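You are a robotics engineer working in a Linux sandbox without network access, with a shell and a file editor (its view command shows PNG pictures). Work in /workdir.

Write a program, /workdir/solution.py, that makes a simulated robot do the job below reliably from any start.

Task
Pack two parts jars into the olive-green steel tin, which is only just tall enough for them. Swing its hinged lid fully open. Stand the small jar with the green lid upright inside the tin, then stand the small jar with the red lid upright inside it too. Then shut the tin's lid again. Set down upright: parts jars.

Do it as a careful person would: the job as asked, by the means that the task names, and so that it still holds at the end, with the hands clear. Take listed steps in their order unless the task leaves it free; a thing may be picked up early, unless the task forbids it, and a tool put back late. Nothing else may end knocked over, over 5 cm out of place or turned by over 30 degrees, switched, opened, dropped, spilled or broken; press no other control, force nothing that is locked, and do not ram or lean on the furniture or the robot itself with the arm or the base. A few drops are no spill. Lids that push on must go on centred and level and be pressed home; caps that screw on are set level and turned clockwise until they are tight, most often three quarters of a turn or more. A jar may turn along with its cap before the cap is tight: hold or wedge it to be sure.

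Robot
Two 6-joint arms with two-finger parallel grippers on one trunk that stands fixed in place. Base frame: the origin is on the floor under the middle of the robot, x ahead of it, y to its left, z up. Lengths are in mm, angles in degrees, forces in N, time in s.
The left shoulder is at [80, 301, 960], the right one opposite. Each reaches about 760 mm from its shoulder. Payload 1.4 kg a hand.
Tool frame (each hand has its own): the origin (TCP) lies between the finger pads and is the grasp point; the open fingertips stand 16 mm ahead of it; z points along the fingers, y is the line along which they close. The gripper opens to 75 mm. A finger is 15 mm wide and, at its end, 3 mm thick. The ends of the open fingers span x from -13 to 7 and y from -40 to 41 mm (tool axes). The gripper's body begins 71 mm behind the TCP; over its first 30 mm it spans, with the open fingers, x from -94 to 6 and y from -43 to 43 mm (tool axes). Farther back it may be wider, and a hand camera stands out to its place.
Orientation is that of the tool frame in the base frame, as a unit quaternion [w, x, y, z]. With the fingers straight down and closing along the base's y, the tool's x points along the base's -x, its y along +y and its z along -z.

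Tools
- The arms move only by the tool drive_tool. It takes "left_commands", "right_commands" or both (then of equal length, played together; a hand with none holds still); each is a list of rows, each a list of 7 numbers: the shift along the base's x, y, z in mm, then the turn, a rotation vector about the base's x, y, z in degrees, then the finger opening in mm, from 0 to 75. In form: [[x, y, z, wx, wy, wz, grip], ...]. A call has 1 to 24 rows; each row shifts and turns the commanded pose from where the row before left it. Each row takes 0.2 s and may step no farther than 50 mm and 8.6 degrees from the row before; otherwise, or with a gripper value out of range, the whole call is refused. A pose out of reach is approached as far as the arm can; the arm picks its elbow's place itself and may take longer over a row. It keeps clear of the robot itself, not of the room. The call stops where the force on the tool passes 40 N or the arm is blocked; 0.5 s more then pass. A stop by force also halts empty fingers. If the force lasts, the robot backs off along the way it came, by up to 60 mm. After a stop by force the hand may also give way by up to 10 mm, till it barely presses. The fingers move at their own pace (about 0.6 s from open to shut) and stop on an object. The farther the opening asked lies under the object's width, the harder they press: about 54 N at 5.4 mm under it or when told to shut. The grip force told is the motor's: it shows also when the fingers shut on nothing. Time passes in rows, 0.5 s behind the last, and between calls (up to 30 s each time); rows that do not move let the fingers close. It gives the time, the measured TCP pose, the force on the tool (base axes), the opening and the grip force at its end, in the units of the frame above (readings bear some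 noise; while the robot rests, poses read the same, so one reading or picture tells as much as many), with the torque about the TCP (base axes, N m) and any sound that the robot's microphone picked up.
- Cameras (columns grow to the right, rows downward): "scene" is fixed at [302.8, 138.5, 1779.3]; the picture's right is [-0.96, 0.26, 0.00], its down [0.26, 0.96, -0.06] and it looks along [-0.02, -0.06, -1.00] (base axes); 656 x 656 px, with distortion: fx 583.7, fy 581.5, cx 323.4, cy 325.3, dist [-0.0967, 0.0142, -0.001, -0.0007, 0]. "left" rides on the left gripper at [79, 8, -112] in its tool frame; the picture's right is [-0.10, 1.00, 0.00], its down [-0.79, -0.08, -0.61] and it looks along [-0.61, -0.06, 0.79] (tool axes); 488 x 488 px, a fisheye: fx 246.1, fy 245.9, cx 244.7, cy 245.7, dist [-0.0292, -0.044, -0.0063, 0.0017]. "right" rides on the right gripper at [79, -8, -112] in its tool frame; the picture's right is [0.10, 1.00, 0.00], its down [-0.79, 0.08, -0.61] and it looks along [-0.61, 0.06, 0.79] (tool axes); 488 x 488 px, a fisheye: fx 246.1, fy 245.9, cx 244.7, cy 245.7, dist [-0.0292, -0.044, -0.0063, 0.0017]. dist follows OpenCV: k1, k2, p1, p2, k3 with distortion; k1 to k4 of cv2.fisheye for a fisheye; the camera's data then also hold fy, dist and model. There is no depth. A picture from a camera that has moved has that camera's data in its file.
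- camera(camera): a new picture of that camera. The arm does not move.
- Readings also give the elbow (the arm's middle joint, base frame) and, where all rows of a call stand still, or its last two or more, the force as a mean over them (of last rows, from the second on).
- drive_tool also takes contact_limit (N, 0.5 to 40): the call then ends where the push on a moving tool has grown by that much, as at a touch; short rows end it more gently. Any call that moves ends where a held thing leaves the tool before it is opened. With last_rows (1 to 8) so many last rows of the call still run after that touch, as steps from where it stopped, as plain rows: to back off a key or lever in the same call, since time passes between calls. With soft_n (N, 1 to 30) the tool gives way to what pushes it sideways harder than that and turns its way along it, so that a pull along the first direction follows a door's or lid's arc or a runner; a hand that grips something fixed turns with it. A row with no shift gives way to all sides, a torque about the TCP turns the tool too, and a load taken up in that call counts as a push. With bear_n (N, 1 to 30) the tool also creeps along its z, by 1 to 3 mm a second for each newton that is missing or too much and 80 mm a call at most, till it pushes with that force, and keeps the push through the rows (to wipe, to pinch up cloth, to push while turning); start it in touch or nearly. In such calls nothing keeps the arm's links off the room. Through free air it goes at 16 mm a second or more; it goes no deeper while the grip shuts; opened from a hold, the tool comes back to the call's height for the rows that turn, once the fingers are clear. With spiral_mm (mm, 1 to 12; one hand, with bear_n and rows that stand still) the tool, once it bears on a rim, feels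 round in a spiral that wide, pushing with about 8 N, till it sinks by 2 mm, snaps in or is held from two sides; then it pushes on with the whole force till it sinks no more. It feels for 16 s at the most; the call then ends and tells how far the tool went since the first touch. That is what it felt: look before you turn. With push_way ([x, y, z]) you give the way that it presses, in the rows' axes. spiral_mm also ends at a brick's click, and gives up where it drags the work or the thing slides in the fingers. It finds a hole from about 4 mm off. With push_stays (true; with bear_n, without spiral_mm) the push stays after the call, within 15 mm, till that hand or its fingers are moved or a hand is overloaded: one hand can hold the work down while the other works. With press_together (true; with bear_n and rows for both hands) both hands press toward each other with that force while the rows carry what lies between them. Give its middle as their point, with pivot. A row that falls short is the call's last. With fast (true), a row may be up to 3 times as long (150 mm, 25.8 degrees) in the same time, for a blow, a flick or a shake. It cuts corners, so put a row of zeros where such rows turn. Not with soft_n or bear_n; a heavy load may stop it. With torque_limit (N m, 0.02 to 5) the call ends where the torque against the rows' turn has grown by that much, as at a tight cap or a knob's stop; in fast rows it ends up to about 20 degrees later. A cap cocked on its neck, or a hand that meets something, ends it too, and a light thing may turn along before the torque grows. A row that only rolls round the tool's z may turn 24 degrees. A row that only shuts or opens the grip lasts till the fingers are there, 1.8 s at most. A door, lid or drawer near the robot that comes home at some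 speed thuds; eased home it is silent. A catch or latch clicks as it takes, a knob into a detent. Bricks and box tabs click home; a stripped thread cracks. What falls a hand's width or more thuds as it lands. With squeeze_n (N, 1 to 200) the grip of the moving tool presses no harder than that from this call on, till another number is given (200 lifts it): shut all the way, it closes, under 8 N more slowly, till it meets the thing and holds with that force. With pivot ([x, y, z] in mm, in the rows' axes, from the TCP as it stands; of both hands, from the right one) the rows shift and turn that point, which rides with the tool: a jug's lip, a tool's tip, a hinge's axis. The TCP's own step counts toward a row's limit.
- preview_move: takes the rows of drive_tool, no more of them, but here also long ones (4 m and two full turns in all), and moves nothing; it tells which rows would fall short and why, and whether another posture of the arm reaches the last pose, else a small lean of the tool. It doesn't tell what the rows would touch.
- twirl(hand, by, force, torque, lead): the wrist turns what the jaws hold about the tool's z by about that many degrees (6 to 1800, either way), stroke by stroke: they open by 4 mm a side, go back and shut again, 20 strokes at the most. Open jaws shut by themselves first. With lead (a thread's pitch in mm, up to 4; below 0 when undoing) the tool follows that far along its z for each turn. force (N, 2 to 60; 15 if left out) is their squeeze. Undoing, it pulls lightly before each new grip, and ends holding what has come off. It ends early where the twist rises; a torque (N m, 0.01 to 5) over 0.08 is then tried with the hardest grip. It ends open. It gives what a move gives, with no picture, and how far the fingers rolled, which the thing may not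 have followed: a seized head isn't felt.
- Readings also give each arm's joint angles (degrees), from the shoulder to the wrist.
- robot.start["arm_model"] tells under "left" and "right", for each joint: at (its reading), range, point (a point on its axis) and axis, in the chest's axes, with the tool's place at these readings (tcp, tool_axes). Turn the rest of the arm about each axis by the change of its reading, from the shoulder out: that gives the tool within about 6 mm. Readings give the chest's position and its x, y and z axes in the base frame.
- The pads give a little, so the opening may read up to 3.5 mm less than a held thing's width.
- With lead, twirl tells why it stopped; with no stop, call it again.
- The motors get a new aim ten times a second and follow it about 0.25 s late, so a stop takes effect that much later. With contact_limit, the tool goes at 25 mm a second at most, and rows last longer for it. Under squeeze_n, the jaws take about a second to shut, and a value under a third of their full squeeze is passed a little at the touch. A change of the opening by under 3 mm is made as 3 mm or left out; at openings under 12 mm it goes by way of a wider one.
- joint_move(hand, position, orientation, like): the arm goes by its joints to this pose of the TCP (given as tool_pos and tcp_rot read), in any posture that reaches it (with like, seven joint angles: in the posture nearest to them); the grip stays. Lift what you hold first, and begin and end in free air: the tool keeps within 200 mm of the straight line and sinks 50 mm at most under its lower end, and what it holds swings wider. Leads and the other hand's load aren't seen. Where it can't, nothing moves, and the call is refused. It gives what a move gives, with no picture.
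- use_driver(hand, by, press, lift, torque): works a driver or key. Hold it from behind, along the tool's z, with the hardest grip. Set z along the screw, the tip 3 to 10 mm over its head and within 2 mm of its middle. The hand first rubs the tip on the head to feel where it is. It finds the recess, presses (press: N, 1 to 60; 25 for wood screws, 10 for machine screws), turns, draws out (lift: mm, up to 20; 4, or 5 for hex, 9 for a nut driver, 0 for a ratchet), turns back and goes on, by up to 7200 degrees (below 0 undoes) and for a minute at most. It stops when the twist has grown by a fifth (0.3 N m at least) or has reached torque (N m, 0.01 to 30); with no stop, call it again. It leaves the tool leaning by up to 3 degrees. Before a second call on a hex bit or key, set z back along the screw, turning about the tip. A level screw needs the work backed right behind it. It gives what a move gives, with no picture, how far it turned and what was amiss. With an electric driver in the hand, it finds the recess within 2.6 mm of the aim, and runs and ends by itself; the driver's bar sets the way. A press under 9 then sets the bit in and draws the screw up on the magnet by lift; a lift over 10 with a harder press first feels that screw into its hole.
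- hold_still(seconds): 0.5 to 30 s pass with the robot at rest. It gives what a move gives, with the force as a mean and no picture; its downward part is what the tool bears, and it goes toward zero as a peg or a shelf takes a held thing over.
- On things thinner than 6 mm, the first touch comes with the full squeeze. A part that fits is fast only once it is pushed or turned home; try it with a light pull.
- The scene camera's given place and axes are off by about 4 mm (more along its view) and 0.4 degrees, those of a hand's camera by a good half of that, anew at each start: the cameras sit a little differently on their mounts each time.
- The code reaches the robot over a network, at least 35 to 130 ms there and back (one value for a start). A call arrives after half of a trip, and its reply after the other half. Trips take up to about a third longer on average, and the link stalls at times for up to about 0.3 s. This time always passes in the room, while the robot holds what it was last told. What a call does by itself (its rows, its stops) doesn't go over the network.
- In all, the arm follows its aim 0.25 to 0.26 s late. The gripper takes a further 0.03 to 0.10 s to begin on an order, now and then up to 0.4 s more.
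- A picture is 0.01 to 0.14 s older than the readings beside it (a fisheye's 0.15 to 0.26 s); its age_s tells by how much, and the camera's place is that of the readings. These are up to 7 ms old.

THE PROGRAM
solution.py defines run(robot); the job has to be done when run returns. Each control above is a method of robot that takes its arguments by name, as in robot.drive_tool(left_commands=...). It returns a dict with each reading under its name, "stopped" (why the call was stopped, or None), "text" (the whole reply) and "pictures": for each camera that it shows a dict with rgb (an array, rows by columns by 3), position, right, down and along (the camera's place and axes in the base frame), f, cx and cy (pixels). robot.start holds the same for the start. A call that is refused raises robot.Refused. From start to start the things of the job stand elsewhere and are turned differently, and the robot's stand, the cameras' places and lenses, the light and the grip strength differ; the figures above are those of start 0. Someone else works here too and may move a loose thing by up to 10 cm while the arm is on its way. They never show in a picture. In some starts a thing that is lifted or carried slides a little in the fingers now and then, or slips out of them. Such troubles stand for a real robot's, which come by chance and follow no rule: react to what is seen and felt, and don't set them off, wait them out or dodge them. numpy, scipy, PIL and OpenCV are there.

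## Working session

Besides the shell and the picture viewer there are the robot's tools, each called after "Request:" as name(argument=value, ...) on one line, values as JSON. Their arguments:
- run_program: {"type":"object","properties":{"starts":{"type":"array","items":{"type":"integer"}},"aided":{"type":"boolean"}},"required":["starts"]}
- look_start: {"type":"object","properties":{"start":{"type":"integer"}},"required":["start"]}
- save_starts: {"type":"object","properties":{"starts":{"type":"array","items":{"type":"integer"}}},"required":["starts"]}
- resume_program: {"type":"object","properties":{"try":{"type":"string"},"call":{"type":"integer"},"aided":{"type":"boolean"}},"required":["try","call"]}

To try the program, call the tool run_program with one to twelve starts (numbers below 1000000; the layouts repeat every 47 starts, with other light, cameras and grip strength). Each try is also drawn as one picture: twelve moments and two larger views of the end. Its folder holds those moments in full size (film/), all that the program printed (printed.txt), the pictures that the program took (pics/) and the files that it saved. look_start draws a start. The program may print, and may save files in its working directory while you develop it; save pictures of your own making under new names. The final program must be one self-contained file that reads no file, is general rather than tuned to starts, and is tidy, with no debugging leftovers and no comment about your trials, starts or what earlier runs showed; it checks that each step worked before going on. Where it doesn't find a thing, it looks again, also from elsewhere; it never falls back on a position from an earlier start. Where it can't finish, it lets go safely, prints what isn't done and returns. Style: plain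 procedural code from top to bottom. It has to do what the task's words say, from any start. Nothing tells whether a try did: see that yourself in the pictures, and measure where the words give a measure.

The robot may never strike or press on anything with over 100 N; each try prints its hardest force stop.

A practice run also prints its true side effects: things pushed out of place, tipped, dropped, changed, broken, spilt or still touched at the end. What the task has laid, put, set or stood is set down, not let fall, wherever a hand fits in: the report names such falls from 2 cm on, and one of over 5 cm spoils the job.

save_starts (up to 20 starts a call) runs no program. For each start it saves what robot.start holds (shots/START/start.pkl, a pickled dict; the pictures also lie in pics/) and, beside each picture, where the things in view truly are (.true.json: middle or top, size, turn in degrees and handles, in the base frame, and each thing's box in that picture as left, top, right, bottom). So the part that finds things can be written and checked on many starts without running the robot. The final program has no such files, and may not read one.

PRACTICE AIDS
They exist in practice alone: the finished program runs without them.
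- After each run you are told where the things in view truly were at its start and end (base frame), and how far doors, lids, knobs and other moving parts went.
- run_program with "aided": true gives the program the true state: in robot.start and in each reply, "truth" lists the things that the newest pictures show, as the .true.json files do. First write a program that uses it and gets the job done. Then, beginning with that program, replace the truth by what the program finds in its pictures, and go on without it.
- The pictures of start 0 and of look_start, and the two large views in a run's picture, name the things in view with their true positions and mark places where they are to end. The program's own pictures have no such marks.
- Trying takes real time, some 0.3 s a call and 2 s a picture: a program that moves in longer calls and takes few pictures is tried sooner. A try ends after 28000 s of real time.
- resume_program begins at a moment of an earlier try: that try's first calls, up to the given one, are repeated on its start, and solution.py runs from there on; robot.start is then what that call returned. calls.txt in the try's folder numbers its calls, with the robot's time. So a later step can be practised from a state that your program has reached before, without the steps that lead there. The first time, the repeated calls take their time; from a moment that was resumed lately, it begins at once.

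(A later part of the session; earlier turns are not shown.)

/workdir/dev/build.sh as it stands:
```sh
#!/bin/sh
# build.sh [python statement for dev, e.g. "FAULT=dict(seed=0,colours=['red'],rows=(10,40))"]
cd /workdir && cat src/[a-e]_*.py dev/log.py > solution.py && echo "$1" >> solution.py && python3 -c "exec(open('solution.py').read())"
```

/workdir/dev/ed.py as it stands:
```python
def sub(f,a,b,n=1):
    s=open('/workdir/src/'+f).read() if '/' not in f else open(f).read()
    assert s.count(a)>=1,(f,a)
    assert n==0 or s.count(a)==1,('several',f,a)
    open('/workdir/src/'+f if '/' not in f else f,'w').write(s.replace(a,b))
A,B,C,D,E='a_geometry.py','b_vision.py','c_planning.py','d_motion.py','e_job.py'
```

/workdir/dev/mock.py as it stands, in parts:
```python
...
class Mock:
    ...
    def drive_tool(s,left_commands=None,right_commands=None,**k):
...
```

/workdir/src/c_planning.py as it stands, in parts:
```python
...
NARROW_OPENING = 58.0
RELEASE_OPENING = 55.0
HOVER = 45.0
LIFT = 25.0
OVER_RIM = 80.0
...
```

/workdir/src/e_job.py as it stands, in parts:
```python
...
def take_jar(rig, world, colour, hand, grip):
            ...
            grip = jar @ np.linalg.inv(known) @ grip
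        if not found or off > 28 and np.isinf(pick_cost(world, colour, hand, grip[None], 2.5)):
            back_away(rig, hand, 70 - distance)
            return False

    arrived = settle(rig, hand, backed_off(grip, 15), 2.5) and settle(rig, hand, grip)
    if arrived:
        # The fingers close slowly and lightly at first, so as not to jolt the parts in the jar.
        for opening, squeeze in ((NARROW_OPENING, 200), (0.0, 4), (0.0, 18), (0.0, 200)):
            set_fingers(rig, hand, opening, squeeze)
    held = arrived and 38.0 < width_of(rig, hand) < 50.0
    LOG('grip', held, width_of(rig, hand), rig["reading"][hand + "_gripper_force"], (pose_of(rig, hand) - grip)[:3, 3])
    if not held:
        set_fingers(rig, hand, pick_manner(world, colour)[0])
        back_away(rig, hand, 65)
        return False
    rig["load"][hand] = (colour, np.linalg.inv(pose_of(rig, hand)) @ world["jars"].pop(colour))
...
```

Request:
resume_program(try="runs/034_start414230", call=49)

```text
start 414230: the program ran to its end; ended at 96 s after 0 calls; force stops 0; side effects: spare nut1 tipped; spare nut3 tipped; screw jar3 is still touched; screw jar3/cap is still touched; picture: runs/037_start414230/film.png
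truly, at the start (base frame, mm): battery tin lid middle [431.0, 3.0, 814.0], turned to -0.0 degrees (shut 0.0, open 100.0); M5 parts jar middle [519.0, -80.0, 777.0], turned -45.0 degrees; M3 parts jar middle [279.0, 160.0, 777.0], turned -45.0 degrees; red jar lid middle [279.0, 160.0, 802.0], turned -45.0 degrees; steel battery tin middle [426.0, -1.0, 781.0], turned 124.0 degrees; green jar lid middle [519.0, -80.0, 802.0], turned -45.0 degrees; parts dish middle [412.0, 345.0, 762.0], turned -45.0 degrees; radio yaw gimbal middle [509.0, 306.0, 788.0], turned to 0.0 degrees (shut -25.0, open 25.0); circuit board middle [350.0, 393.0, 756.0], turned -53.0 degrees; radio controller middle [543.0, 275.0, 774.0], turned -45.0 degrees; blue jar lid middle [611.0, -144.0, 802.0], turned -45.0 degrees; radio roll gimbal middle [574.0, 241.0, 788.0], turned to 0.0 degrees (shut -25.0, open 25.0); M2 parts jar middle [611.0, -144.0, 777.0], turned -45.0 degrees; circuit board middle [297.0, 446.0, 756.0], turned -39.0 degrees; battery checker middle [612.0, 117.0, 766.0], turned 45.0 degrees
truly, at the end (base frame, mm): battery tin lid middle [365.0, -44.0, 876.0], turned to 97.1 degrees (shut 0.0, open 100.0); M5 parts jar middle [413.0, 14.0, 860.0], turned 108.0 degrees; steel battery tin top [419.0, -8.0, 752.0], turned 124.0 degrees; M3 parts jar middle [279.0, 160.0, 777.0], turned -45.0 degrees; green jar lid middle [412.0, 17.0, 885.0], turned 109.0 degrees; steel battery tin middle [419.0, -8.0, 781.0], turned 124.0 degrees; red jar lid middle [279.0, 160.0, 802.0], turned -45.0 degrees; battery checker middle [612.0, 117.0, 766.0], turned 45.0 degrees; circuit board middle [297.0, 446.0, 756.0], turned -39.0 degrees; blue jar lid middle [611.0, -144.0, 802.0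], turned -45.0 degrees; M2 parts jar middle [611.0, -144.0, 777.0], turned -45.0 degrees; circuit board middle [350.0, 393.0, 756.0], turned -53.0 degrees; yellow battery middle [668.0, 32.0, 768.0], turned -45.0 degrees; radio pitch stick middle [574.0, 241.0, 814.0], turned to -0.0 degrees (shut -25.0, open 25.0); soldering iron middle [313.0, 624.0, 790.0], turned 45.0 degrees; radio roll gimbal middle [574.0, 241.0, 788.0], turned to 0.0 degrees (shut -25.0, open 25.0)
truly, parts that move: battery tin lid turns from 0 (shut) to 100 (open) degrees: -0 at the start, -0 to 97.1 on the way, 97.1 at the end; radio yaw gimbal turns from -25 (shut) to 25 (open) degrees: 0 at the start, 0 to 0 on the way, 0 at the end; radio roll gimbal turns from -25 (shut) to 25 (open) degrees: 0 at the start, 0 to 0 on the way, 0 at the end; radio pitch stick turns from -25 (shut) to 25 (open) degrees: -0 at the start, -0 to -0 on the way, -0 at the end
95.7 [408.6, 20.9, 878.7] 42.9 56.6 [-6.2, -4.3, -1.4]
```

```bash
cd /workdir && grep -A5 "grip True 44.60 52" runs/033_start738374/log.txt | grep "locate_jar" | cut -c1-120; grep -A4 " grip True" runs/030_start732656/log.txt | grep "locate_jar" | cut -c1-120; cat > solution.py <<'EOF'
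def run(robot):
    out = []
    def go(rows):
        r = robot.drive_tool(right_commands=[row + [0.0] for row in rows])
        out.append(f'{r["t"]:.1f}:{r["right_width"]}/{r["right_gripper_force"]:.0f}')
    for _ in range(3):
        go([[0, -10, 30, 0, 0, 0]])
    for _ in range(12):
        go([[-3, 3, 0, 0, 0, 6]] * 2)
    print(" ".join(out))
EOF
```

```text
  85.9 locate_jar green 0.97 1.00 [-5.2 7.3 2.9] [-2. -3.8 -0. ]
  82.1 locate_jar green 0.82 1.00 [ 0.9 0.5 -1.1] [-1.5 -2.9 0. ]
 154.3 locate_jar red 1.00 1.00 [1. 2.7 0. ] [-1.7 0. -0. ]
```

Request:
resume_program(try="runs/034_start414230", call=45)

```text
start 414230: the program ran to its end; ended at 102 s after 15 calls; force stops 0; side effects: spare nut1 tipped; spare nut3 tipped; screw jar3 is still touched; screw jar3/cap is still touched; picture: runs/038_start414230/film.png
truly, at the start (base frame, mm): battery tin lid middle [431.0, 3.0, 814.0], turned to -0.0 degrees (shut 0.0, open 100.0); M5 parts jar middle [519.0, -80.0, 777.0], turned -45.0 degrees; M3 parts jar middle [279.0, 160.0, 777.0], turned -45.0 degrees; red jar lid middle [279.0, 160.0, 802.0], turned -45.0 degrees; steel battery tin middle [426.0, -1.0, 781.0], turned 124.0 degrees; green jar lid middle [519.0, -80.0, 802.0], turned -45.0 degrees; parts dish middle [412.0, 345.0, 762.0], turned -45.0 degrees; radio yaw gimbal middle [509.0, 306.0, 788.0], turned to 0.0 degrees (shut -25.0, open 25.0); circuit board middle [350.0, 393.0, 756.0], turned -53.0 degrees; radio controller middle [543.0, 275.0, 774.0], turned -45.0 degrees; blue jar lid middle [611.0, -144.0, 802.0], turned -45.0 degrees; radio roll gimbal middle [574.0, 241.0, 788.0], turned to 0.0 degrees (shut -25.0, open 25.0); M2 parts jar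 middle [611.0, -144.0, 777.0], turned -45.0 degrees; circuit board middle [297.0, 446.0, 756.0], turned -39.0 degrees; battery checker middle [612.0, 117.0, 766.0], turned 45.0 degrees
truly, at the end (base frame, mm): battery tin lid middle [365.0, -44.0, 876.0], turned to 97.1 degrees (shut 0.0, open 100.0); M5 parts jar middle [454.0, -39.0, 899.0], turned 87.0 degrees; steel battery tin top [419.0, -8.0, 752.0], turned 124.0 degrees; M3 parts jar middle [279.0, 160.0, 777.0], turned -45.0 degrees; green jar lid middle [454.0, -37.0, 925.0], turned 88.0 degrees; steel battery tin middle [419.0, -8.0, 781.0], turned 124.0 degrees; blue jar lid middle [611.0, -144.0, 802.0], turned -45.0 degrees; M2 parts jar middle [611.0, -144.0, 777.0], turned -45.0 degrees; circuit board middle [297.0, 446.0, 756.0], turned -39.0 degrees; yellow battery middle [668.0, 32.0, 768.0], turned -45.0 degrees; battery checker middle [612.0, 117.0, 766.0], turned 45.0 degrees; circuit board middle [350.0, 393.0, 756.0], turned -53.0 degrees; soldering iron middle [313.0, 624.0, 790.0], turned 45.0 degrees; red jar lid middle [279.0, 160.0, 802.0], turned -45.0 degrees; solder wire tube middle [384.0, 537.0, 757.0], turned 25.0 degrees; parts dish middle [412.0, 345.0, 762.0], turned -45.0 degrees
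truly, parts that move: battery tin lid turns from 0 (shut) to 100 (open) degrees: -0 at the start, -0 to 97.1 on the way, 97.1 at the end; radio yaw gimbal turns from -25 (shut) to 25 (open) degrees: 0 at the start, 0 to 0 on the way, 0 at the end; radio roll gimbal turns from -25 (shut) to 25 (open) degrees: 0 at the start, 0 to 0 on the way, 0 at the end
87.3:45.5/55 88.2:45.5/55 89.0:45.5/55 90.0:45.5/55 91.0:45.5/55 92.1:45.5/55 93.2:45.5/55 94.2:45.5/54 95.2:45.5/55 96.2:45.5/54 97.8:42.9/56 98.8:42.9/56 100.0:42.9/56 101.0:42.9/56 102.0:42.9/56
```

```bash
cd /workdir
dev/build.sh; python3 - <<'EOF'
import glob,re,numpy as np
n=0
for f in sorted(glob.glob('runs/0[1-3]*/log.txt')):
    t=open(f).read()
    if 'FAULT' in t: continue
    for m in re.finditer(r' grip True ([\d.]+) ([\d.]+)[^\n]*\n(.*?)(?: lowered \w+ ([\d.]+)| survey )',t,re.S):
        n+=1
        j=re.search(r'locate_jar (\w+) ([\d.]+) [\d.]+ \[([^\]]*)\] \[([^\]]*)\]',m[3])
        d=np.array(j[3].split(),float) if j else np.zeros(3); r=np.array(j[4].split(),float) if j else np.zeros(3)
        dw=float(m[1])-float(m[4]) if m[4] else -9
        if dw>.55 or np.linalg.norm(d)>6 or np.linalg.norm(r)>6: print(f[5:20],m[1],m[2][:4],m[4],j and (j[1],j[2]),d,r)
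print(n)
EOF
```

```text
010_start12/log 41.00 53.7 41.00 ('green', '0.80') [-0.6  7.3  9.6] [-0.2 -8.9  0.1]
010_start15/log 45.00 58.0 45.00 ('red', '0.90') [ 2.6  0.4 -8.1] [ 1.5  2.3 -0. ]
010_start16/log 44.10 59.7 44.10 ('green', '0.50') [-0.9  1.8 -4.2] [-6.6  6.2 -0.1]
010_start18/log 43.60 51.1 43.60 ('green', '0.57') [-1.5  2.4 -2.8] [-4.2  8.4  0.1]
010_start2/log. 43.80 53.0 43.80 ('red', '0.88') [ 2.9 -5.   6.8] [-2.1 -1.9  0.2]
010_start2/log. 44.50 53.0 44.50 ('red', '0.87') [-2.7  5.2  1.6] [ 1.6 -1.9 -0. ]
010_start5/log. 44.10 48.9 43.40 ('green', '0.93') [ 1.1 -0.3  1.2] [ 0.9  0.2 -0. ]
010_start5/log. 43.40 50.9 43.40 ('red', '0.98') [-2.  -1.1 -6.2] [0.3 0.9 0. ]
010_start7/log. 44.80 57.0 44.80 ('green', '0.62') [-1.6  3.1 -2.6] [-6.3  6.8 -0.1]
011_start68/log 44.30 55.3 44.30 ('green', '0.83') [ 5.  -1.2 -5.6] [-0.7 -0.2 -0. ]
011_start71/log 44.10 50.7 None ('green', '0.94') [-2.1  0.4 -1.4] [-2.4 -5.5  0. ]
012_start29/log 44.70 59.3 None ('green', '0.87') [ 6.7 -5.8 -1.2] [ 0.7  0.4 -0. ]
012_start35/log 44.40 49.5 43.00 ('green', '0.89') [-1.9  1.   1.1] [1.1 1.3 0. ]
021_start295464 43.90 14.9 43.90 ('red', '0.83') [-4.2  4.   1.7] [-3.1 -3.9 -0. ]
021_start879445 44.10 17.8 None ('green', '0.95') [-5.8  5.1 -1. ] [-0.6  4.6  0.2]
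028_start177934 45.40 15.1 45.00 ('green', '1.00') [-5.  -3.  -9.2] [ 4.  -2.6 -0. ]
028_start438751 45.40 15.3 44.80 ('red', '1.00') [ 4.3  0.8 -7.1] [ 5.4 -5.6 -0. ]
033_start738374 44.60 52.3 42.50 ('green', '0.97') [-5.2  7.3  2.9] [-2.  -3.8 -0. ]
034_start414230 45.50 55.4 42.50 ('green', '0.86') [ 0.5 -1.4  2.1] [-1.1 -0.6  0. ]
176
```

```bash
cd /workdir && python3 - <<'EOF'
exec(open('/workdir/dev/ed.py').read())
sub(E, "(0.0, 4), (0.0, 18), (0.0, 200)):", "(0.0, 4), (0.0, 18), (0.0, JAR_SQUEEZE)):")
sub(C, "RELEASE_OPENING = 55.0\n", "RELEASE_OPENING = 55.0\nJAR_SQUEEZE = 36.0\n")
EOF
dev/build.sh; grep -c "" /tmp/m1.txt /tmp/m2.txt; grep -h "BAD\|CRASH\|Error" /tmp/m1.txt /tmp/m2.txt | cut -c1-150
```

```text
/tmp/m1.txt:56
/tmp/m2.txt:61
222 22 BAD t64 cpu20 p1 g1 drop green h223 out lying @58 [] Not done, as no hand can take the green jar into the tin: the green jar does not stand in 
301 21 BAD t69 cpu40 p1 g1 drop green h197 out lying @63 [] Not done, as no hand can take the green jar into the tin: the green jar does not stand in 
```

Request:
run_program(starts=[414230,732656,738374])

```text
start 414230: the program ran to its end; ended at 203 s after 112 calls; force stops 0; side effects: none; picture: runs/039_start414230/film.png
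truly, at the start (base frame, mm): battery tin lid middle [431.0, 3.0, 814.0], turned to -0.0 degrees (shut 0.0, open 100.0); M5 parts jar middle [519.0, -80.0, 777.0], turned -45.0 degrees; M3 parts jar middle [279.0, 160.0, 777.0], turned -45.0 degrees; red jar lid middle [279.0, 160.0, 802.0], turned -45.0 degrees; steel battery tin middle [426.0, -1.0, 781.0], turned 124.0 degrees; green jar lid middle [519.0, -80.0, 802.0], turned -45.0 degrees; parts dish middle [412.0, 345.0, 762.0], turned -45.0 degrees; radio yaw gimbal middle [509.0, 306.0, 788.0], turned to 0.0 degrees (shut -25.0, open 25.0); circuit board middle [350.0, 393.0, 756.0], turned -53.0 degrees; radio controller middle [543.0, 275.0, 774.0], turned -45.0 degrees; blue jar lid middle [611.0, -144.0, 802.0], turned -45.0 degrees; radio roll gimbal middle [574.0, 241.0, 788.0], turned to 0.0 degrees (shut -25.0, open 25.0); M2 parts jar middle [611.0, -144.0, 777.0], turned -45.0 degrees; circuit board middle [297.0, 446.0, 756.0], turned -39.0 degrees; battery checker middle [612.0, 117.0, 766.0], turned 45.0 degrees
truly, at the end (base frame, mm): battery tin lid middle [428.0, -2.0, 814.0], turned to -0.0 degrees (shut 0.0, open 100.0); steel battery tin top [424.0, -5.0, 752.0], turned 123.0 degrees; radio controller middle [543.0, 275.0, 774.0], turned -45.0 degrees; radio pitch stick middle [574.0, 241.0, 814.0], turned to -0.0 degrees (shut -25.0, open 25.0); radio roll gimbal middle [574.0, 241.0, 788.0], turned to 0.0 degrees (shut -25.0, open 25.0); radio beeper switch middle [606.0, 255.0, 803.0], turned to -20.0 degrees (shut -20.0, open 20.0)
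truly, parts that move: battery tin lid turns from 0 (shut) to 100 (open) degrees: -0 at the start, -0 to 99.8 on the way, -0 at the end; radio yaw gimbal turns from -25 (shut) to 25 (open) degrees: 0 at the start, 0 to 0 on the way, 0 at the end; radio roll gimbal turns from -25 (shut) to 25 (open) degrees: 0 at the start, 0 to 0 on the way, 0 at the end; brass wool slides from 0 (shut) to 7 (open) mm: -0 at the start, -0 to -0 on the way, -0 at the end; radio pitch stick turns from -25 (shut) to 25 (open) degrees: -0 at the start, -0 to -0 on the way, -0 at the end; radio power button slides from 0 (shut) to 2 (open) mm: -0 at the start, -0 to -0 on the way, -0 at the end; radio throttle stick turns from -25 (shut) to 25 (open) degrees: -25 at the start, -25 to -25 on the way, -25 at the end; radio beeper switch turns from -20 (shut) to 20 (open) degrees: -20 at the start, -20 to -20 on the way, -20 at the end
Done: both jars stand in the tin and its lid is shut.

start 732656: the program ran to its end; ended at 188 s after 103 calls; force stops 0; side effects: none; picture: runs/039_start732656/film.png
truly, at the start (base frame, mm): battery tin lid middle [487.0, 22.0, 814.0], turned to -0.0 degrees (shut 0.0, open 100.0); M5 parts jar middle [592.0, -129.0, 777.0], turned -45.0 degrees; M3 parts jar middle [351.0, 111.0, 777.0], turned -45.0 degrees; red jar lid middle [351.0, 111.0, 802.0], turned -45.0 degrees; steel battery tin middle [491.0, 27.0, 781.0], turned -35.0 degrees; radio throttle stick middle [571.0, 297.0, 811.0], turned to -25.0 degrees (shut -25.0, open 25.0); parts dish middle [483.0, 345.0, 762.0], turned -45.0 degrees; circuit board middle [421.0, 393.0, 756.0], turned -53.0 degrees; radio yaw gimbal middle [580.0, 306.0, 788.0], turned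 to 0.0 degrees (shut -25.0, open 25.0); green jar lid middle [592.0, -129.0, 802.0], turned -45.0 degrees; radio power button middle [609.0, 270.0, 792.0], slid to -0.0 (shut 0.0, open 2.0); radio pitch stick middle [645.0, 241.0, 814.0], turned to -0.0 degrees (shut -25.0, open 25.0); radio controller middle [614.0, 275.0, 774.0], turned -45.0 degrees; radio arm switch middle [594.0, 337.0, 803.0], turned to -20.0 degrees (shut -20.0, open 20.0); circuit board middle [368.0, 446.0, 756.0], turned -39.0 degrees; radio roll gimbal middle [645.0, 241.0, 788.0], turned to 0.0 degrees (shut -25.0, open 25.0)
truly, at the end (base frame, mm): battery tin lid middle [491.0, 29.0, 814.0], turned to -0.0 degrees (shut 0.0, open 100.0); steel battery tin top [494.0, 34.0, 752.0], turned -35.0 degrees; circuit board middle [368.0, 446.0, 756.0], turned -39.0 degrees; soldering iron middle [384.0, 624.0, 790.0], turned 45.0 degrees; circuit board middle [421.0, 393.0, 756.0], turned -53.0 degrees; solder wire tube middle [455.0, 537.0, 757.0], turned 25.0 degrees; iron stand middle [375.0, 615.0, 775.0], turned -45.0 degrees; soldering iron cord middle [213.0, 647.0, 756.0]; parts dish middle [483.0, 345.0, 762.0], turned -45.0 degrees; nail brush middle [520.0, 499.0, 767.0], turned 35.0 degrees; soldering station switch middle [376.0, 755.0, 833.0], turned to -20.0 degrees (shut -20.0, open 20.0); radio throttle stick middle [571.0, 297.0, 811.0], turned to -25.0 degrees (shut -25.0, open 25.0); brass wool middle [512.0, 633.0, 769.0], slid to -0.0 (shut 0.0, open 7.0); insulating tape middle [573.0, 432.0, 759.0], turned -45.0 degrees; radio arm switch middle [594.0, 337.0, 803.0], turned to -20.0 degrees (shut -20.0, open 20.0); brass wool tip cleaner middle [512.0, 633.0, 761.0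], turned -45.0 degrees
truly, parts that move: battery tin lid turns from 0 (shut) to 100 (open) degrees: -0 at the start, -0 to 99 on the way, -0 at the end; radio throttle stick turns from -25 (shut) to 25 (open) degrees: -25 at the start, -25 to -25 on the way, -25 at the end; radio yaw gimbal turns from -25 (shut) to 25 (open) degrees: 0 at the start, 0 to 0 on the way, 0 at the end; radio power button slides from 0 (shut) to 2 (open) mm: -0 at the start, -0 to -0 on the way, -0 at the end; radio pitch stick turns from -25 (shut) to 25 (open) degrees: -0 at the start, -0 to -0 on the way, -0 at the end; radio arm switch turns from -20 (shut) to 20 (open) degrees: -20 at the start, -20 to -20 on the way, -20 at the end; radio roll gimbal turns from -25 (shut) to 25 (open) degrees: 0 at the start, 0 to 0 on the way, 0 at the end; soldering station switch turns from -20 (shut) to 20 (open) degrees: -20 at the start, -20 to -20 on the way, -20 at the end
Done: both jars stand in the tin and its lid is shut.

start 738374: the program ran to its end; ended at 203 s after 112 calls; force stops 0; side effects: none; picture: runs/039_start738374/film.png
truly, at the start (base frame, mm): battery tin lid middle [496.0, -16.0, 814.0], turned to -0.0 degrees (shut 0.0, open 100.0); M5 parts jar middle [559.0, -191.0, 777.0], turned -45.0 degrees; M3 parts jar middle [319.0, 49.0, 777.0], turned -45.0 degrees; red jar lid middle [319.0, 49.0, 802.0], turned -45.0 degrees; radio throttle stick middle [465.0, 262.0, 811.0], turned to -25.0 degrees (shut -25.0, open 25.0); steel battery tin middle [499.0, -11.0, 781.0], turned -39.0 degrees; parts dish middle [377.0, 309.0, 762.0], turned -45.0 degrees; radio power button middle [503.0, 235.0, 792.0], slid to -0.0 (shut 0.0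, open 2.0); radio yaw gimbal middle [474.0, 270.0, 788.0], turned to 0.0 degrees (shut -25.0, open 25.0); radio pitch stick middle [539.0, 205.0, 814.0], turned to -0.0 degrees (shut -25.0, open 25.0); radio controller middle [508.0, 240.0, 774.0], turned -45.0 degrees; circuit board middle [315.0, 357.0, 756.0], turned -53.0 degrees; radio roll gimbal middle [539.0, 205.0, 788.0], turned to 0.0 degrees (shut -25.0, open 25.0); green jar lid middle [559.0, -191.0, 802.0], turned -45.0 degrees; battery checker middle [576.0, 82.0, 766.0], turned 45.0 degrees; circuit board middle [261.0, 410.0, 756.0], turned -39.0 degrees
truly, at the end (base frame, mm): battery tin lid middle [505.0, -19.0, 814.0], turned to -0.0 degrees (shut 0.0, open 100.0); steel battery tin top [508.0, -14.0, 752.0], turned -35.0 degrees; circuit board middle [261.0, 410.0, 756.0], turned -39.0 degrees; soldering iron middle [277.0, 588.0, 790.0], turned 45.0 degrees; circuit board middle [315.0, 357.0, 756.0], turned -53.0 degrees; solder wire tube middle [349.0, 501.0, 757.0], turned 25.0 degrees; nail brush middle [413.0, 463.0, 767.0], turned 35.0 degrees; iron stand middle [268.0, 580.0, 775.0], turned -45.0 degrees; parts dish middle [377.0, 309.0, 762.0], turned -45.0 degrees; brass wool middle [406.0, 598.0, 769.0], slid to -0.0 (shut 0.0, open 7.0); insulating tape middle [467.0, 396.0, 759.0], turned -45.0 degrees; soldering station switch middle [269.0, 720.0, 833.0], turned to -20.0 degrees (shut -20.0, open 20.0); radio throttle stick middle [465.0, 262.0, 811.0], turned to -25.0 degrees (shut -25.0, open 25.0); brass wool tip cleaner middle [406.0, 598.0, 761.0], turned -45.0 degrees; soldering iron cord middle [107.0, 612.0, 756.0]; radio yaw gimbal middle [474.0, 270.0, 788.0],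 turned to 0.0 degrees (shut -25.0, open 25.0)
truly, parts that move: battery tin lid turns from 0 (shut) to 100 (open) degrees: -0 at the start, -0 to 99.4 on the way, -0 at the end; radio throttle stick turns from -25 (shut) to 25 (open) degrees: -25 at the start, -25 to -25 on the way, -25 at the end; radio power button slides from 0 (shut) to 2 (open) mm: -0 at the start, -0 to -0 on the way, -0 at the end; radio yaw gimbal turns from -25 (shut) to 25 (open) degrees: 0 at the start, 0 to 0 on the way, 0 at the end; radio pitch stick turns from -25 (shut) to 25 (open) degrees: -0 at the start, -0 to -0 on the way, -0 at the end; radio roll gimbal turns from -25 (shut) to 25 (open) degrees: 0 at the start, 0 to 0 on the way, 0 at the end; brass wool slides from 0 (shut) to 7 (open) mm: -0 at the start, -0 to -0 on the way, -0 at the end; soldering station switch turns from -20 (shut) to 20 (open) degrees: -20 at the start, -20 to -20 on the way, -20 at the end
Done: both jars stand in the tin and its lid is shut.
```

```bash
cd /workdir && cat > dev/grips.py <<'EOF'
import glob,re,sys,numpy as np
for f in sys.argv[1:]:
    t=open(f+'/log.txt').read(); out=[]
    for m in re.finditer(r' grip True ([\d.]+) ([\d.]+)[^\n]*\n(.*?)(?: lowered \w+ ([\d.]+)| survey )',t,re.S):
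        j=re.search(r'locate_jar (\w+) ([\d.]+) [\d.]+ \[([^\]]*)\] \[([^\]]*)\]',m[3])
        out.append(f"{m[1][:4]}@{m[2][:2]}N->{m[4]} slide {np.linalg.norm(np.array(j[3].split(),float)):.0f}mm {np.linalg.norm(np.array(j[4].split(),float)):.0f}deg" if j else 'no sight')
    print(f[5:],' | '.join(out))
EOF
python3 dev/grips.py runs/039_*
```

```text
039_start414230 45.8@33N->44.40 slide 2mm 2deg | 43.6@32N->43.60 slide 4mm 1deg
039_start732656 43.7@32N->43.70 slide 3mm 1deg | 45.0@32N->44.20 slide 3mm 1deg
039_start738374 45.0@31N->45.00 slide 6mm 6deg | 45.0@29N->44.30 slide 4mm 1deg
```

Request:
run_program(starts=[177934,438751,955812,203438,808377,249126])

```text
start 177934: the program ran to its end; ended at 211 s after 119 calls; force stops 0; side effects: none; picture: runs/040_start177934/film.png
truly, at the start (base frame, mm): battery tin lid middle [577.0, -35.0, 814.0], turned to -0.0 degrees (shut 0.0, open 100.0); M5 parts jar middle [647.0, -208.0, 777.0], turned -45.0 degrees; M3 parts jar middle [407.0, 32.0, 777.0], turned -45.0 degrees; red jar lid middle [407.0, 32.0, 802.0], turned -45.0 degrees; steel battery tin middle [572.0, -32.0, 781.0], turned 58.0 degrees; circuit board middle [421.0, 322.0, 756.0], turned -53.0 degrees; parts dish middle [483.0, 274.0, 762.0], turned -45.0 degrees; radio throttle stick middle [571.0, 227.0, 811.0], turned to -25.0 degrees (shut -25.0, open 25.0); green jar lid middle [647.0, -208.0, 802.0], turned -45.0 degrees; circuit board middle [368.0, 375.0, 756.0], turned -39.0 degrees; radio yaw gimbal middle [580.0, 235.0, 788.0], turned to 0.0 degrees (shut -25.0, open 25.0); radio power button middle [609.0, 200.0, 792.0], slid to -0.0 (shut 0.0, open 2.0); radio controller middle [614.0, 204.0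, 774.0], turned -45.0 degrees; radio arm switch middle [594.0, 266.0, 803.0], turned to -20.0 degrees (shut -20.0, open 20.0); radio pitch stick middle [645.0, 170.0, 814.0], turned to -0.0 degrees (shut -25.0, open 25.0)
truly, at the end (base frame, mm): battery tin lid middle [573.0, -30.0, 814.0], turned to -0.0 degrees (shut 0.0, open 100.0); M3 parts jar middle [589.0, -5.0, 779.0], turned 48.0 degrees; soldering iron middle [384.0, 553.0, 790.0], turned 45.0 degrees; circuit board middle [368.0, 375.0, 756.0], turned -39.0 degrees; soldering iron cord middle [213.0, 576.0, 756.0]; iron stand middle [375.0, 545.0, 775.0], turned -45.0 degrees; solder wire tube middle [455.0, 466.0, 757.0], turned 25.0 degrees; circuit board middle [421.0, 322.0, 756.0], turned -53.0 degrees; soldering station switch middle [376.0, 684.0, 833.0], turned to -20.0 degrees (shut -20.0, open 20.0); soldering temperature dial middle [342.0, 727.0, 828.0], turned to -125.0 degrees (shut -125.0, open 125.0); nail brush middle [520.0, 428.0, 767.0], turned 35.0 degrees; brass wool middle [512.0, 562.0, 769.0], slid to -0.0 (shut 0.0, open 7.0); parts dish middle [483.0, 274.0, 762.0], turned -45.0 degrees; brass wool tip cleaner middle [512.0, 562.0, 761.0], turned -45.0 degrees; soldering station middle [374.0, 728.0, 785.0], turned -45.0 degrees; insulating tape middle [573.0, 361.0, 759.0], turned -45.0 degrees
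truly, parts that move: battery tin lid turns from 0 (shut) to 100 (open) degrees: -0 at the start, -0 to 100 on the way, -0 at the end; radio throttle stick turns from -25 (shut) to 25 (open) degrees: -25 at the start, -25 to -25 on the way, -25 at the end; radio yaw gimbal turns from -25 (shut) to 25 (open) degrees: 0 at the start, 0 to 0 on the way, 0 at the end; radio power button slides from 0 (shut) to 2 (open) mm: -0 at the start, -0 to -0 on the way, -0 at the end; radio arm switch turns from -20 (shut) to 20 (open) degrees: -20 at the start, -20 to -20 on the way, -20 at the end; radio pitch stick turns from -25 (shut) to 25 (open) degrees: -0 at the start, -0 to -0 on the way, -0 at the end; soldering station switch turns from -20 (shut) to 20 (open) degrees: -20 at the start, -20 to -20 on the way, -20 at the end; soldering temperature dial turns from -125 (shut) to 125 (open) degrees: -125 at the start, -125 to -125 on the way, -125 at the end
Done: both jars stand in the tin and its lid is shut.

start 438751: the program ran to its end; ended at 292 s after 154 calls; force stops 0; side effects: none; picture: runs/040_start438751/film.png
truly, at the start (base frame, mm): battery tin lid middle [377.0, 124.0, 814.0], turned to -0.0 degrees (shut 0.0, open 100.0); M5 parts jar middle [495.0, -56.0, 777.0], turned -45.0 degrees; M3 parts jar middle [254.0, 184.0, 777.0], turned -45.0 degrees; red jar lid middle [254.0, 184.0, 802.0], turned -45.0 degrees; steel battery tin middle [373.0, 129.0, 781.0], turned 39.0 degrees; parts dish middle [412.0, 345.0, 762.0], turned -45.0 degrees; circuit board middle [350.0, 393.0, 756.0], turned -53.0 degrees; green jar lid middle [495.0, -56.0, 802.0], turned -45.0 degrees; radio yaw gimbal middle [509.0, 306.0,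 788.0], turned to 0.0 degrees (shut -25.0, open 25.0); circuit board middle [297.0, 446.0, 756.0], turned -39.0 degrees; radio power button middle [539.0, 270.0, 792.0], slid to -0.0 (shut 0.0, open 2.0); radio controller middle [543.0, 275.0, 774.0], turned -45.0 degrees; radio pitch stick middle [574.0, 241.0, 814.0], turned to -0.0 degrees (shut -25.0, open 25.0); radio roll gimbal middle [574.0, 241.0, 788.0], turned to 0.0 degrees (shut -25.0, open 25.0); insulating tape middle [502.0, 432.0, 759.0], turned -45.0 degrees; nail brush middle [449.0, 499.0, 767.0], turned 35.0 degrees
truly, at the end (base frame, mm): battery tin lid middle [381.0, 123.0, 814.0], turned to -0.0 degrees (shut 0.0, open 100.0); circuit board middle [297.0, 446.0, 756.0], turned -39.0 degrees; circuit board middle [350.0, 393.0, 756.0], turned -53.0 degrees; soldering iron middle [313.0, 624.0, 790.0], turned 45.0 degrees; solder wire tube middle [384.0, 537.0, 757.0], turned 25.0 degrees; iron stand middle [304.0, 615.0, 775.0], turned -45.0 degrees; parts dish middle [412.0, 345.0, 762.0], turned -45.0 degrees; nail brush middle [449.0, 499.0, 767.0], turned 35.0 degrees; radio throttle stick middle [501.0, 297.0, 811.0], turned to -25.0 degrees (shut -25.0, open 25.0); soldering iron cord middle [143.0, 647.0, 756.0]; insulating tape middle [502.0, 432.0, 759.0], turned -45.0 degrees; brass wool middle [442.0, 633.0, 769.0], slid to -0.0 (shut 0.0, open 7.0); radio yaw gimbal middle [509.0, 306.0, 788.0], turned to 0.0 degrees (shut -25.0, open 25.0); brass wool tip cleaner middle [442.0, 633.0, 761.0], turned -45.0 degrees; radio power button middle [539.0, 270.0, 792.0], slid to -0.0 (shut 0.0, open 2.0); soldering temperature dial middle [271.0, 798.0, 828.0], turned to -125.0 degrees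 (shut -125.0, open 125.0)
truly, parts that move: battery tin lid turns from 0 (shut) to 100 (open) degrees: -0 at the start, -0 to 100 on the way, -0 at the end; radio yaw gimbal turns from -25 (shut) to 25 (open) degrees: 0 at the start, 0 to 0 on the way, 0 at the end; radio power button slides from 0 (shut) to 2 (open) mm: -0 at the start, -0 to -0 on the way, -0 at the end; radio pitch stick turns from -25 (shut) to 25 (open) degrees: -0 at the start, -0 to -0 on the way, -0 at the end; radio roll gimbal turns from -25 (shut) to 25 (open) degrees: 0 at the start, 0 to 0 on the way, 0 at the end; brass wool slides from 0 (shut) to 7 (open) mm: -0 at the start, -0 to -0 on the way, -0 at the end; soldering station switch turns from -20 (shut) to 20 (open) degrees: -20 at the start, -20 to -20 on the way, -20 at the end; radio throttle stick turns from -25 (shut) to 25 (open) degrees: -25 at the start, -25 to -25 on the way, -25 at the end
Done: both jars stand in the tin and its lid is shut.

start 955812: the program ran to its end; ended at 193 s after 105 calls; force stops 0; side effects: none; picture: runs/040_start955812/film.png
truly, at the start (base frame, mm): battery tin lid middle [487.0, 22.0, 814.0], turned to -0.0 degrees (shut 0.0, open 100.0); M5 parts jar middle [592.0, -129.0, 777.0], turned -45.0 degrees; M3 parts jar middle [351.0, 111.0, 777.0], turned -45.0 degrees; red jar lid middle [351.0, 111.0, 802.0], turned -45.0 degrees; steel battery tin middle [491.0, 27.0, 781.0], turned -35.0 degrees; parts dish middle [483.0, 344.0, 762.0], turned -45.0 degrees; radio throttle stick middle [571.0, 297.0, 811.0], turned to -25.0 degrees (shut -25.0, open 25.0); circuit board middle [421.0, 392.0, 756.0], turned -53.0 degrees; radio yaw gimbal middle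 [580.0, 305.0, 788.0], turned to 0.0 degrees (shut -25.0, open 25.0); green jar lid middle [592.0, -129.0, 802.0], turned -45.0 degrees; circuit board middle [368.0, 445.0, 756.0], turned -39.0 degrees; radio power button middle [610.0, 270.0, 792.0], slid to -0.0 (shut 0.0, open 2.0); radio controller middle [614.0, 275.0, 774.0], turned -45.0 degrees; radio pitch stick middle [645.0, 240.0, 814.0], turned to -0.0 degrees (shut -25.0, open 25.0); radio roll gimbal middle [645.0, 240.0, 788.0], turned to 0.0 degrees (shut -25.0, open 25.0)
truly, at the end (base frame, mm): battery tin lid middle [498.0, 29.0, 814.0], turned to -0.0 degrees (shut 0.0, open 100.0); steel battery tin top [501.0, 34.0, 752.0], turned -32.0 degrees; circuit board middle [368.0, 445.0, 756.0], turned -39.0 degrees; circuit board middle [421.0, 392.0, 756.0], turned -53.0 degrees; solder wire tube middle [455.0, 537.0, 757.0], turned 25.0 degrees; iron stand middle [375.0, 615.0, 775.0], turned -45.0 degrees; soldering iron cord middle [214.0, 647.0, 756.0]; parts dish middle [483.0, 344.0, 762.0], turned -45.0 degrees; nail brush middle [520.0, 499.0, 767.0], turned 35.0 degrees; radio throttle stick middle [571.0, 297.0, 811.0], turned to -25.0 degrees (shut -25.0, open 25.0); insulating tape middle [573.0, 431.0, 759.0], turned -45.0 degrees; brass wool tip cleaner middle [513.0, 633.0, 761.0], turned -45.0 degrees; radio yaw gimbal middle [580.0, 305.0, 788.0], turned to 0.0 degrees (shut -25.0, open 25.0)
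truly, parts that move: battery tin lid turns from 0 (shut) to 100 (open) degrees: -0 at the start, -0 to 98.3 on the way, -0 at the end; radio throttle stick turns from -25 (shut) to 25 (open) degrees: -25 at the start, -25 to -25 on the way, -25 at the end; radio yaw gimbal turns from -25 (shut) to 25 (open) degrees: 0 at the start, 0 to 0 on the way, 0 at the end; radio power button slides from 0 (shut) to 2 (open) mm: -0 at the start, -0 to -0 on the way, -0 at the end; radio pitch stick turns from -25 (shut) to 25 (open) degrees: -0 at the start, -0 to -0 on the way, -0 at the end; radio roll gimbal turns from -25 (shut) to 25 (open) degrees: 0 at the start, 0 to 0 on the way, 0 at the end; brass wool slides from 0 (shut) to 7 (open) mm: -0 at the start, -0 to -0 on the way, -0 at the end; radio beeper switch turns from -20 (shut) to 20 (open) degrees: -20 at the start, -20 to -20 on the way, -20 at the end
Done: both jars stand in the tin and its lid is shut.

start 203438: the program ran to its end; ended at 193 s after 111 calls; force stops 0; side effects: none; picture: runs/040_start203438/film.png
truly, at the start (base frame, mm): battery tin lid middle [535.0, 10.0, 814.0], turned to -0.0 degrees (shut 0.0, open 100.0); M5 parts jar middle [597.0, -158.0, 777.0], turned -45.0 degrees; M3 parts jar middle [356.0, 82.0, 777.0], turned -45.0 degrees; red jar lid middle [356.0, 82.0, 802.0], turned -45.0 degrees; green jar lid middle [597.0, -158.0, 802.0], turned -45.0 degrees; steel battery tin middle [537.0, 4.0, 781.0], turned -159.0 degrees; circuit board middle [474.0, 269.0, 756.0], turned -39.0 degrees; circuit board middle [527.0, 216.0, 756.0], turned -53.0 degrees; parts dish middle [589.0, 168.0, 762.0], turned -45.0 degrees; blue jar lid middle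 [689.0, -222.0, 802.0], turned -45.0 degrees
truly, at the end (base frame, mm): battery tin lid middle [542.0, 8.0, 814.0], turned to -0.0 degrees (shut 0.0, open 100.0); M5 parts jar middle [580.0, 18.0, 779.0], turned -104.0 degrees; steel battery tin top [544.0, 3.0, 752.0], turned -159.0 degrees; M3 parts jar middle [511.0, 9.0, 779.0], turned 7.0 degrees; circuit board middle [474.0, 269.0, 756.0], turned -39.0 degrees; circuit board middle [527.0, 216.0, 756.0], turned -53.0 degrees
truly, parts that move: battery tin lid turns from 0 (shut) to 100 (open) degrees: -0 at the start, -0 to 100 on the way, -0 at the end; soldering temperature dial turns from -125 (shut) to 125 (open) degrees: -125 at the start, -125 to -125 on the way, -125 at the end; brass wool slides from 0 (shut) to 7 (open) mm: -0 at the start, -0 to -0 on the way, -0 at the end; radio throttle stick turns from -25 (shut) to 25 (open) degrees: -25 at the start, -25 to -25 on the way, -25 at the end; radio yaw gimbal turns from -25 (shut) to 25 (open) degrees: 0 at the start, 0 to 0 on the way, 0 at the end; radio power button slides from 0 (shut) to 2 (open) mm: -0 at the start, -0 to -0 on the way, -0 at the end; radio arm switch turns from -20 (shut) to 20 (open) degrees: -20 at the start, -20 to -20 on the way, -20 at the end; radio pitch stick turns from -25 (shut) to 25 (open) degrees: -0 at the start, -0 to -0 on the way, -0 at the end
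Done: both jars stand in the tin and its lid is shut.

start 808377: the program ran to its end; ended at 188 s after 111 calls; force stops 0; side effects: none; picture: runs/040_start808377/film.png
truly, at the start (base frame, mm): battery tin lid middle [443.0, 1.0, 814.0], turned to -0.0 degrees (shut 0.0, open 100.0); M5 parts jar middle [580.0, -70.0, 777.0], turned -45.0 degrees; M3 parts jar middle [339.0, 170.0, 777.0], turned -45.0 degrees; red jar lid middle [339.0, 170.0, 802.0], turned -45.0 degrees; steel battery tin middle [445.0, 7.0, 781.0], turned -16.0 degrees; circuit board middle [456.0, 357.0, 756.0], turned -53.0 degrees; parts dish middle [518.0, 309.0, 762.0], turned -45.0 degrees; circuit board middle [403.0, 410.0, 756.0], turned -39.0 degrees; green jar lid middle [580.0, -70.0, 802.0], turned -45.0 degrees; radio throttle stick middle [607.0, 262.0, 811.0], turned to -25.0 degrees (shut -25.0, open 25.0); radio yaw gimbal middle [615.0, 270.0, 788.0], turned to 0.0 degrees (shut -25.0, open 25.0); radio arm switch middle [630.0, 302.0, 803.0], turned to -20.0 degrees (shut -20.0, open 20.0); radio power button middle [645.0, 235.0, 792.0], slid to -0.0 (shut 0.0, open 2.0); radio controller middle [649.0, 240.0, 774.0], turned -45.0 degrees; radio pitch stick middle [680.0, 205.0, 814.0], turned to -0.0 degrees (shut -25.0, open 25.0); radio roll gimbal middle [680.0, 205.0, 788.0], turned to 0.0 degrees (shut -25.0, open 25.0)
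truly, at the end (base frame, mm): battery tin lid middle [445.0, 2.0, 814.0], turned to -0.0 degrees (shut 0.0, open 100.0); steel battery tin top [446.0, 7.0, 752.0], turned -16.0 degrees; circuit board middle [403.0, 410.0, 756.0], turned -39.0 degrees; circuit board middle [456.0, 357.0, 756.0], turned -53.0 degrees; solder wire tube middle [490.0, 501.0, 757.0], turned 25.0 degrees; nail brush middle [555.0, 463.0, 767.0], turned 35.0 degrees; parts dish middle [518.0, 309.0, 762.0], turned -45.0 degrees; insulating tape middle [608.0, 396.0, 759.0], turned -45.0 degrees; radio throttle stick middle [607.0, 262.0, 811.0], turned to -25.0 degrees (shut -25.0, open 25.0); radio arm switch middle [630.0, 302.0, 803.0], turned to -20.0 degrees (shut -20.0, open 20.0); radio yaw gimbal middle [615.0, 270.0, 788.0], turned to 0.0 degrees (shut -25.0, open 25.0)
truly, parts that move: battery tin lid turns from 0 (shut) to 100 (open) degrees: -0 at the start, -0 to 98.9 on the way, -0 at the end; radio throttle stick turns from -25 (shut) to 25 (open) degrees: -25 at the start, -25 to -25 on the way, -25 at the end; radio yaw gimbal turns from -25 (shut) to 25 (open) degrees: 0 at the start, 0 to 0 on the way, 0 at the end; radio arm switch turns from -20 (shut) to 20 (open) degrees: -20 at the start, -20 to -20 on the way, -20 at the end; radio power button slides from 0 (shut) to 2 (open) mm: -0 at the start, -0 to -0 on the way, -0 at the end; radio pitch stick turns from -25 (shut) to 25 (open) degrees: -0 at the start, -0 to -0 on the way, -0 at the end; radio roll gimbal turns from -25 (shut) to 25 (open) degrees: 0 at the start, 0 to 0 on the way, 0 at the end; soldering station switch turns from -20 (shut) to 20 (open) degrees: -20 at the start, -20 to -20 on the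 way, -20 at the end
Done: both jars stand in the tin and its lid is shut.

start 249126: the program ran to its end; ended at 222 s after 124 calls; force stops 0; side effects: none; picture: runs/040_start249126/film.png
truly, at the start (base frame, mm): battery tin lid middle [407.0, -31.0, 814.0], turned to -0.0 degrees (shut 0.0, open 100.0); M5 parts jar middle [530.0, -191.0, 777.0], turned -45.0 degrees; M3 parts jar middle [290.0, 49.0, 777.0], turned -45.0 degrees; red jar lid middle [290.0, 49.0, 802.0], turned -45.0 degrees; steel battery tin middle [403.0, -35.0, 781.0], turned 134.0 degrees; green jar lid middle [530.0, -191.0, 802.0], turned -45.0 degrees; blue jar lid middle [622.0, -255.0, 802.0], turned -45.0 degrees; M2 parts jar middle [622.0, -255.0, 777.0], turned -45.0 degrees; radio throttle stick middle [536.0, 262.0, 811.0], turned to -25.0 degrees (shut -25.0, open 25.0); parts dish middle [448.0, 309.0, 762.0], turned -45.0 degrees; circuit board middle [385.0, 357.0, 756.0], turned -53.0 degrees; radio yaw gimbal middle [544.0, 270.0, 788.0], turned to 0.0 degrees (shut -25.0, open 25.0); radio power button middle [574.0, 235.0, 792.0], slid to -0.0 (shut 0.0, open 2.0); radio pitch stick middle [610.0, 205.0, 814.0], turned to -0.0 degrees (shut -25.0, open 25.0); radio controller middle [579.0, 239.0, 774.0], turned -45.0 degrees; radio roll gimbal middle [610.0, 205.0, 788.0], turned to 0.0 degrees (shut -25.0, open 25.0)
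truly, at the end (base frame, mm): battery tin lid middle [404.0, -35.0, 814.0], turned to -0.0 degrees (shut 0.0, open 100.0); steel battery tin top [400.0, -39.0, 752.0], turned 132.0 degrees; soldering iron middle [348.0, 588.0, 790.0], turned 45.0 degrees; circuit board middle [332.0, 410.0, 756.0], turned -39.0 degrees; iron stand middle [339.0, 580.0, 775.0], turned -45.0 degrees; solder wire tube middle [420.0, 501.0, 757.0], turned 25.0 degrees; circuit board middle [385.0, 357.0, 756.0], turned -53.0 degrees; soldering iron cord middle [178.0, 612.0, 756.0]; nail brush middle [484.0, 463.0, 767.0], turned 35.0 degrees; parts dish middle [448.0, 309.0, 762.0], turned -45.0 degrees; insulating tape middle [537.0, 396.0, 759.0], turned -45.0 degrees; radio throttle stick middle [536.0, 262.0, 811.0], turned to -25.0 degrees (shut -25.0, open 25.0); radio yaw gimbal middle [544.0, 270.0, 788.0], turned to 0.0 degrees (shut -25.0, open 25.0); radio power button middle [574.0, 235.0, 792.0], slid to -0.0 (shut 0.0, open 2.0)
truly, parts that move: battery tin lid turns from 0 (shut) to 100 (open) degrees: -0 at the start, -0 to 100 on the way, -0 at the end; radio throttle stick turns from -25 (shut) to 25 (open) degrees: -25 at the start, -25 to -25 on the way, -25 at the end; radio yaw gimbal turns from -25 (shut) to 25 (open) degrees: 0 at the start, 0 to 0 on the way, 0 at the end; radio power button slides from 0 (shut) to 2 (open) mm: -0 at the start, -0 to -0 on the way, -0 at the end; radio pitch stick turns from -25 (shut) to 25 (open) degrees: -0 at the start, -0 to -0 on the way, -0 at the end; radio roll gimbal turns from -25 (shut) to 25 (open) degrees: 0 at the start, 0 to 0 on the way, 0 at the end; brass wool slides from 0 (shut) to 7 (open) mm: -0 at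 the start, -0 to -0 on the way, -0 at the end; radio beeper switch turns from -20 (shut) to 20 (open) degrees: -20 at the start, -20 to -20 on the way, -20 at the end
Done: both jars stand in the tin and its lid is shut.
```

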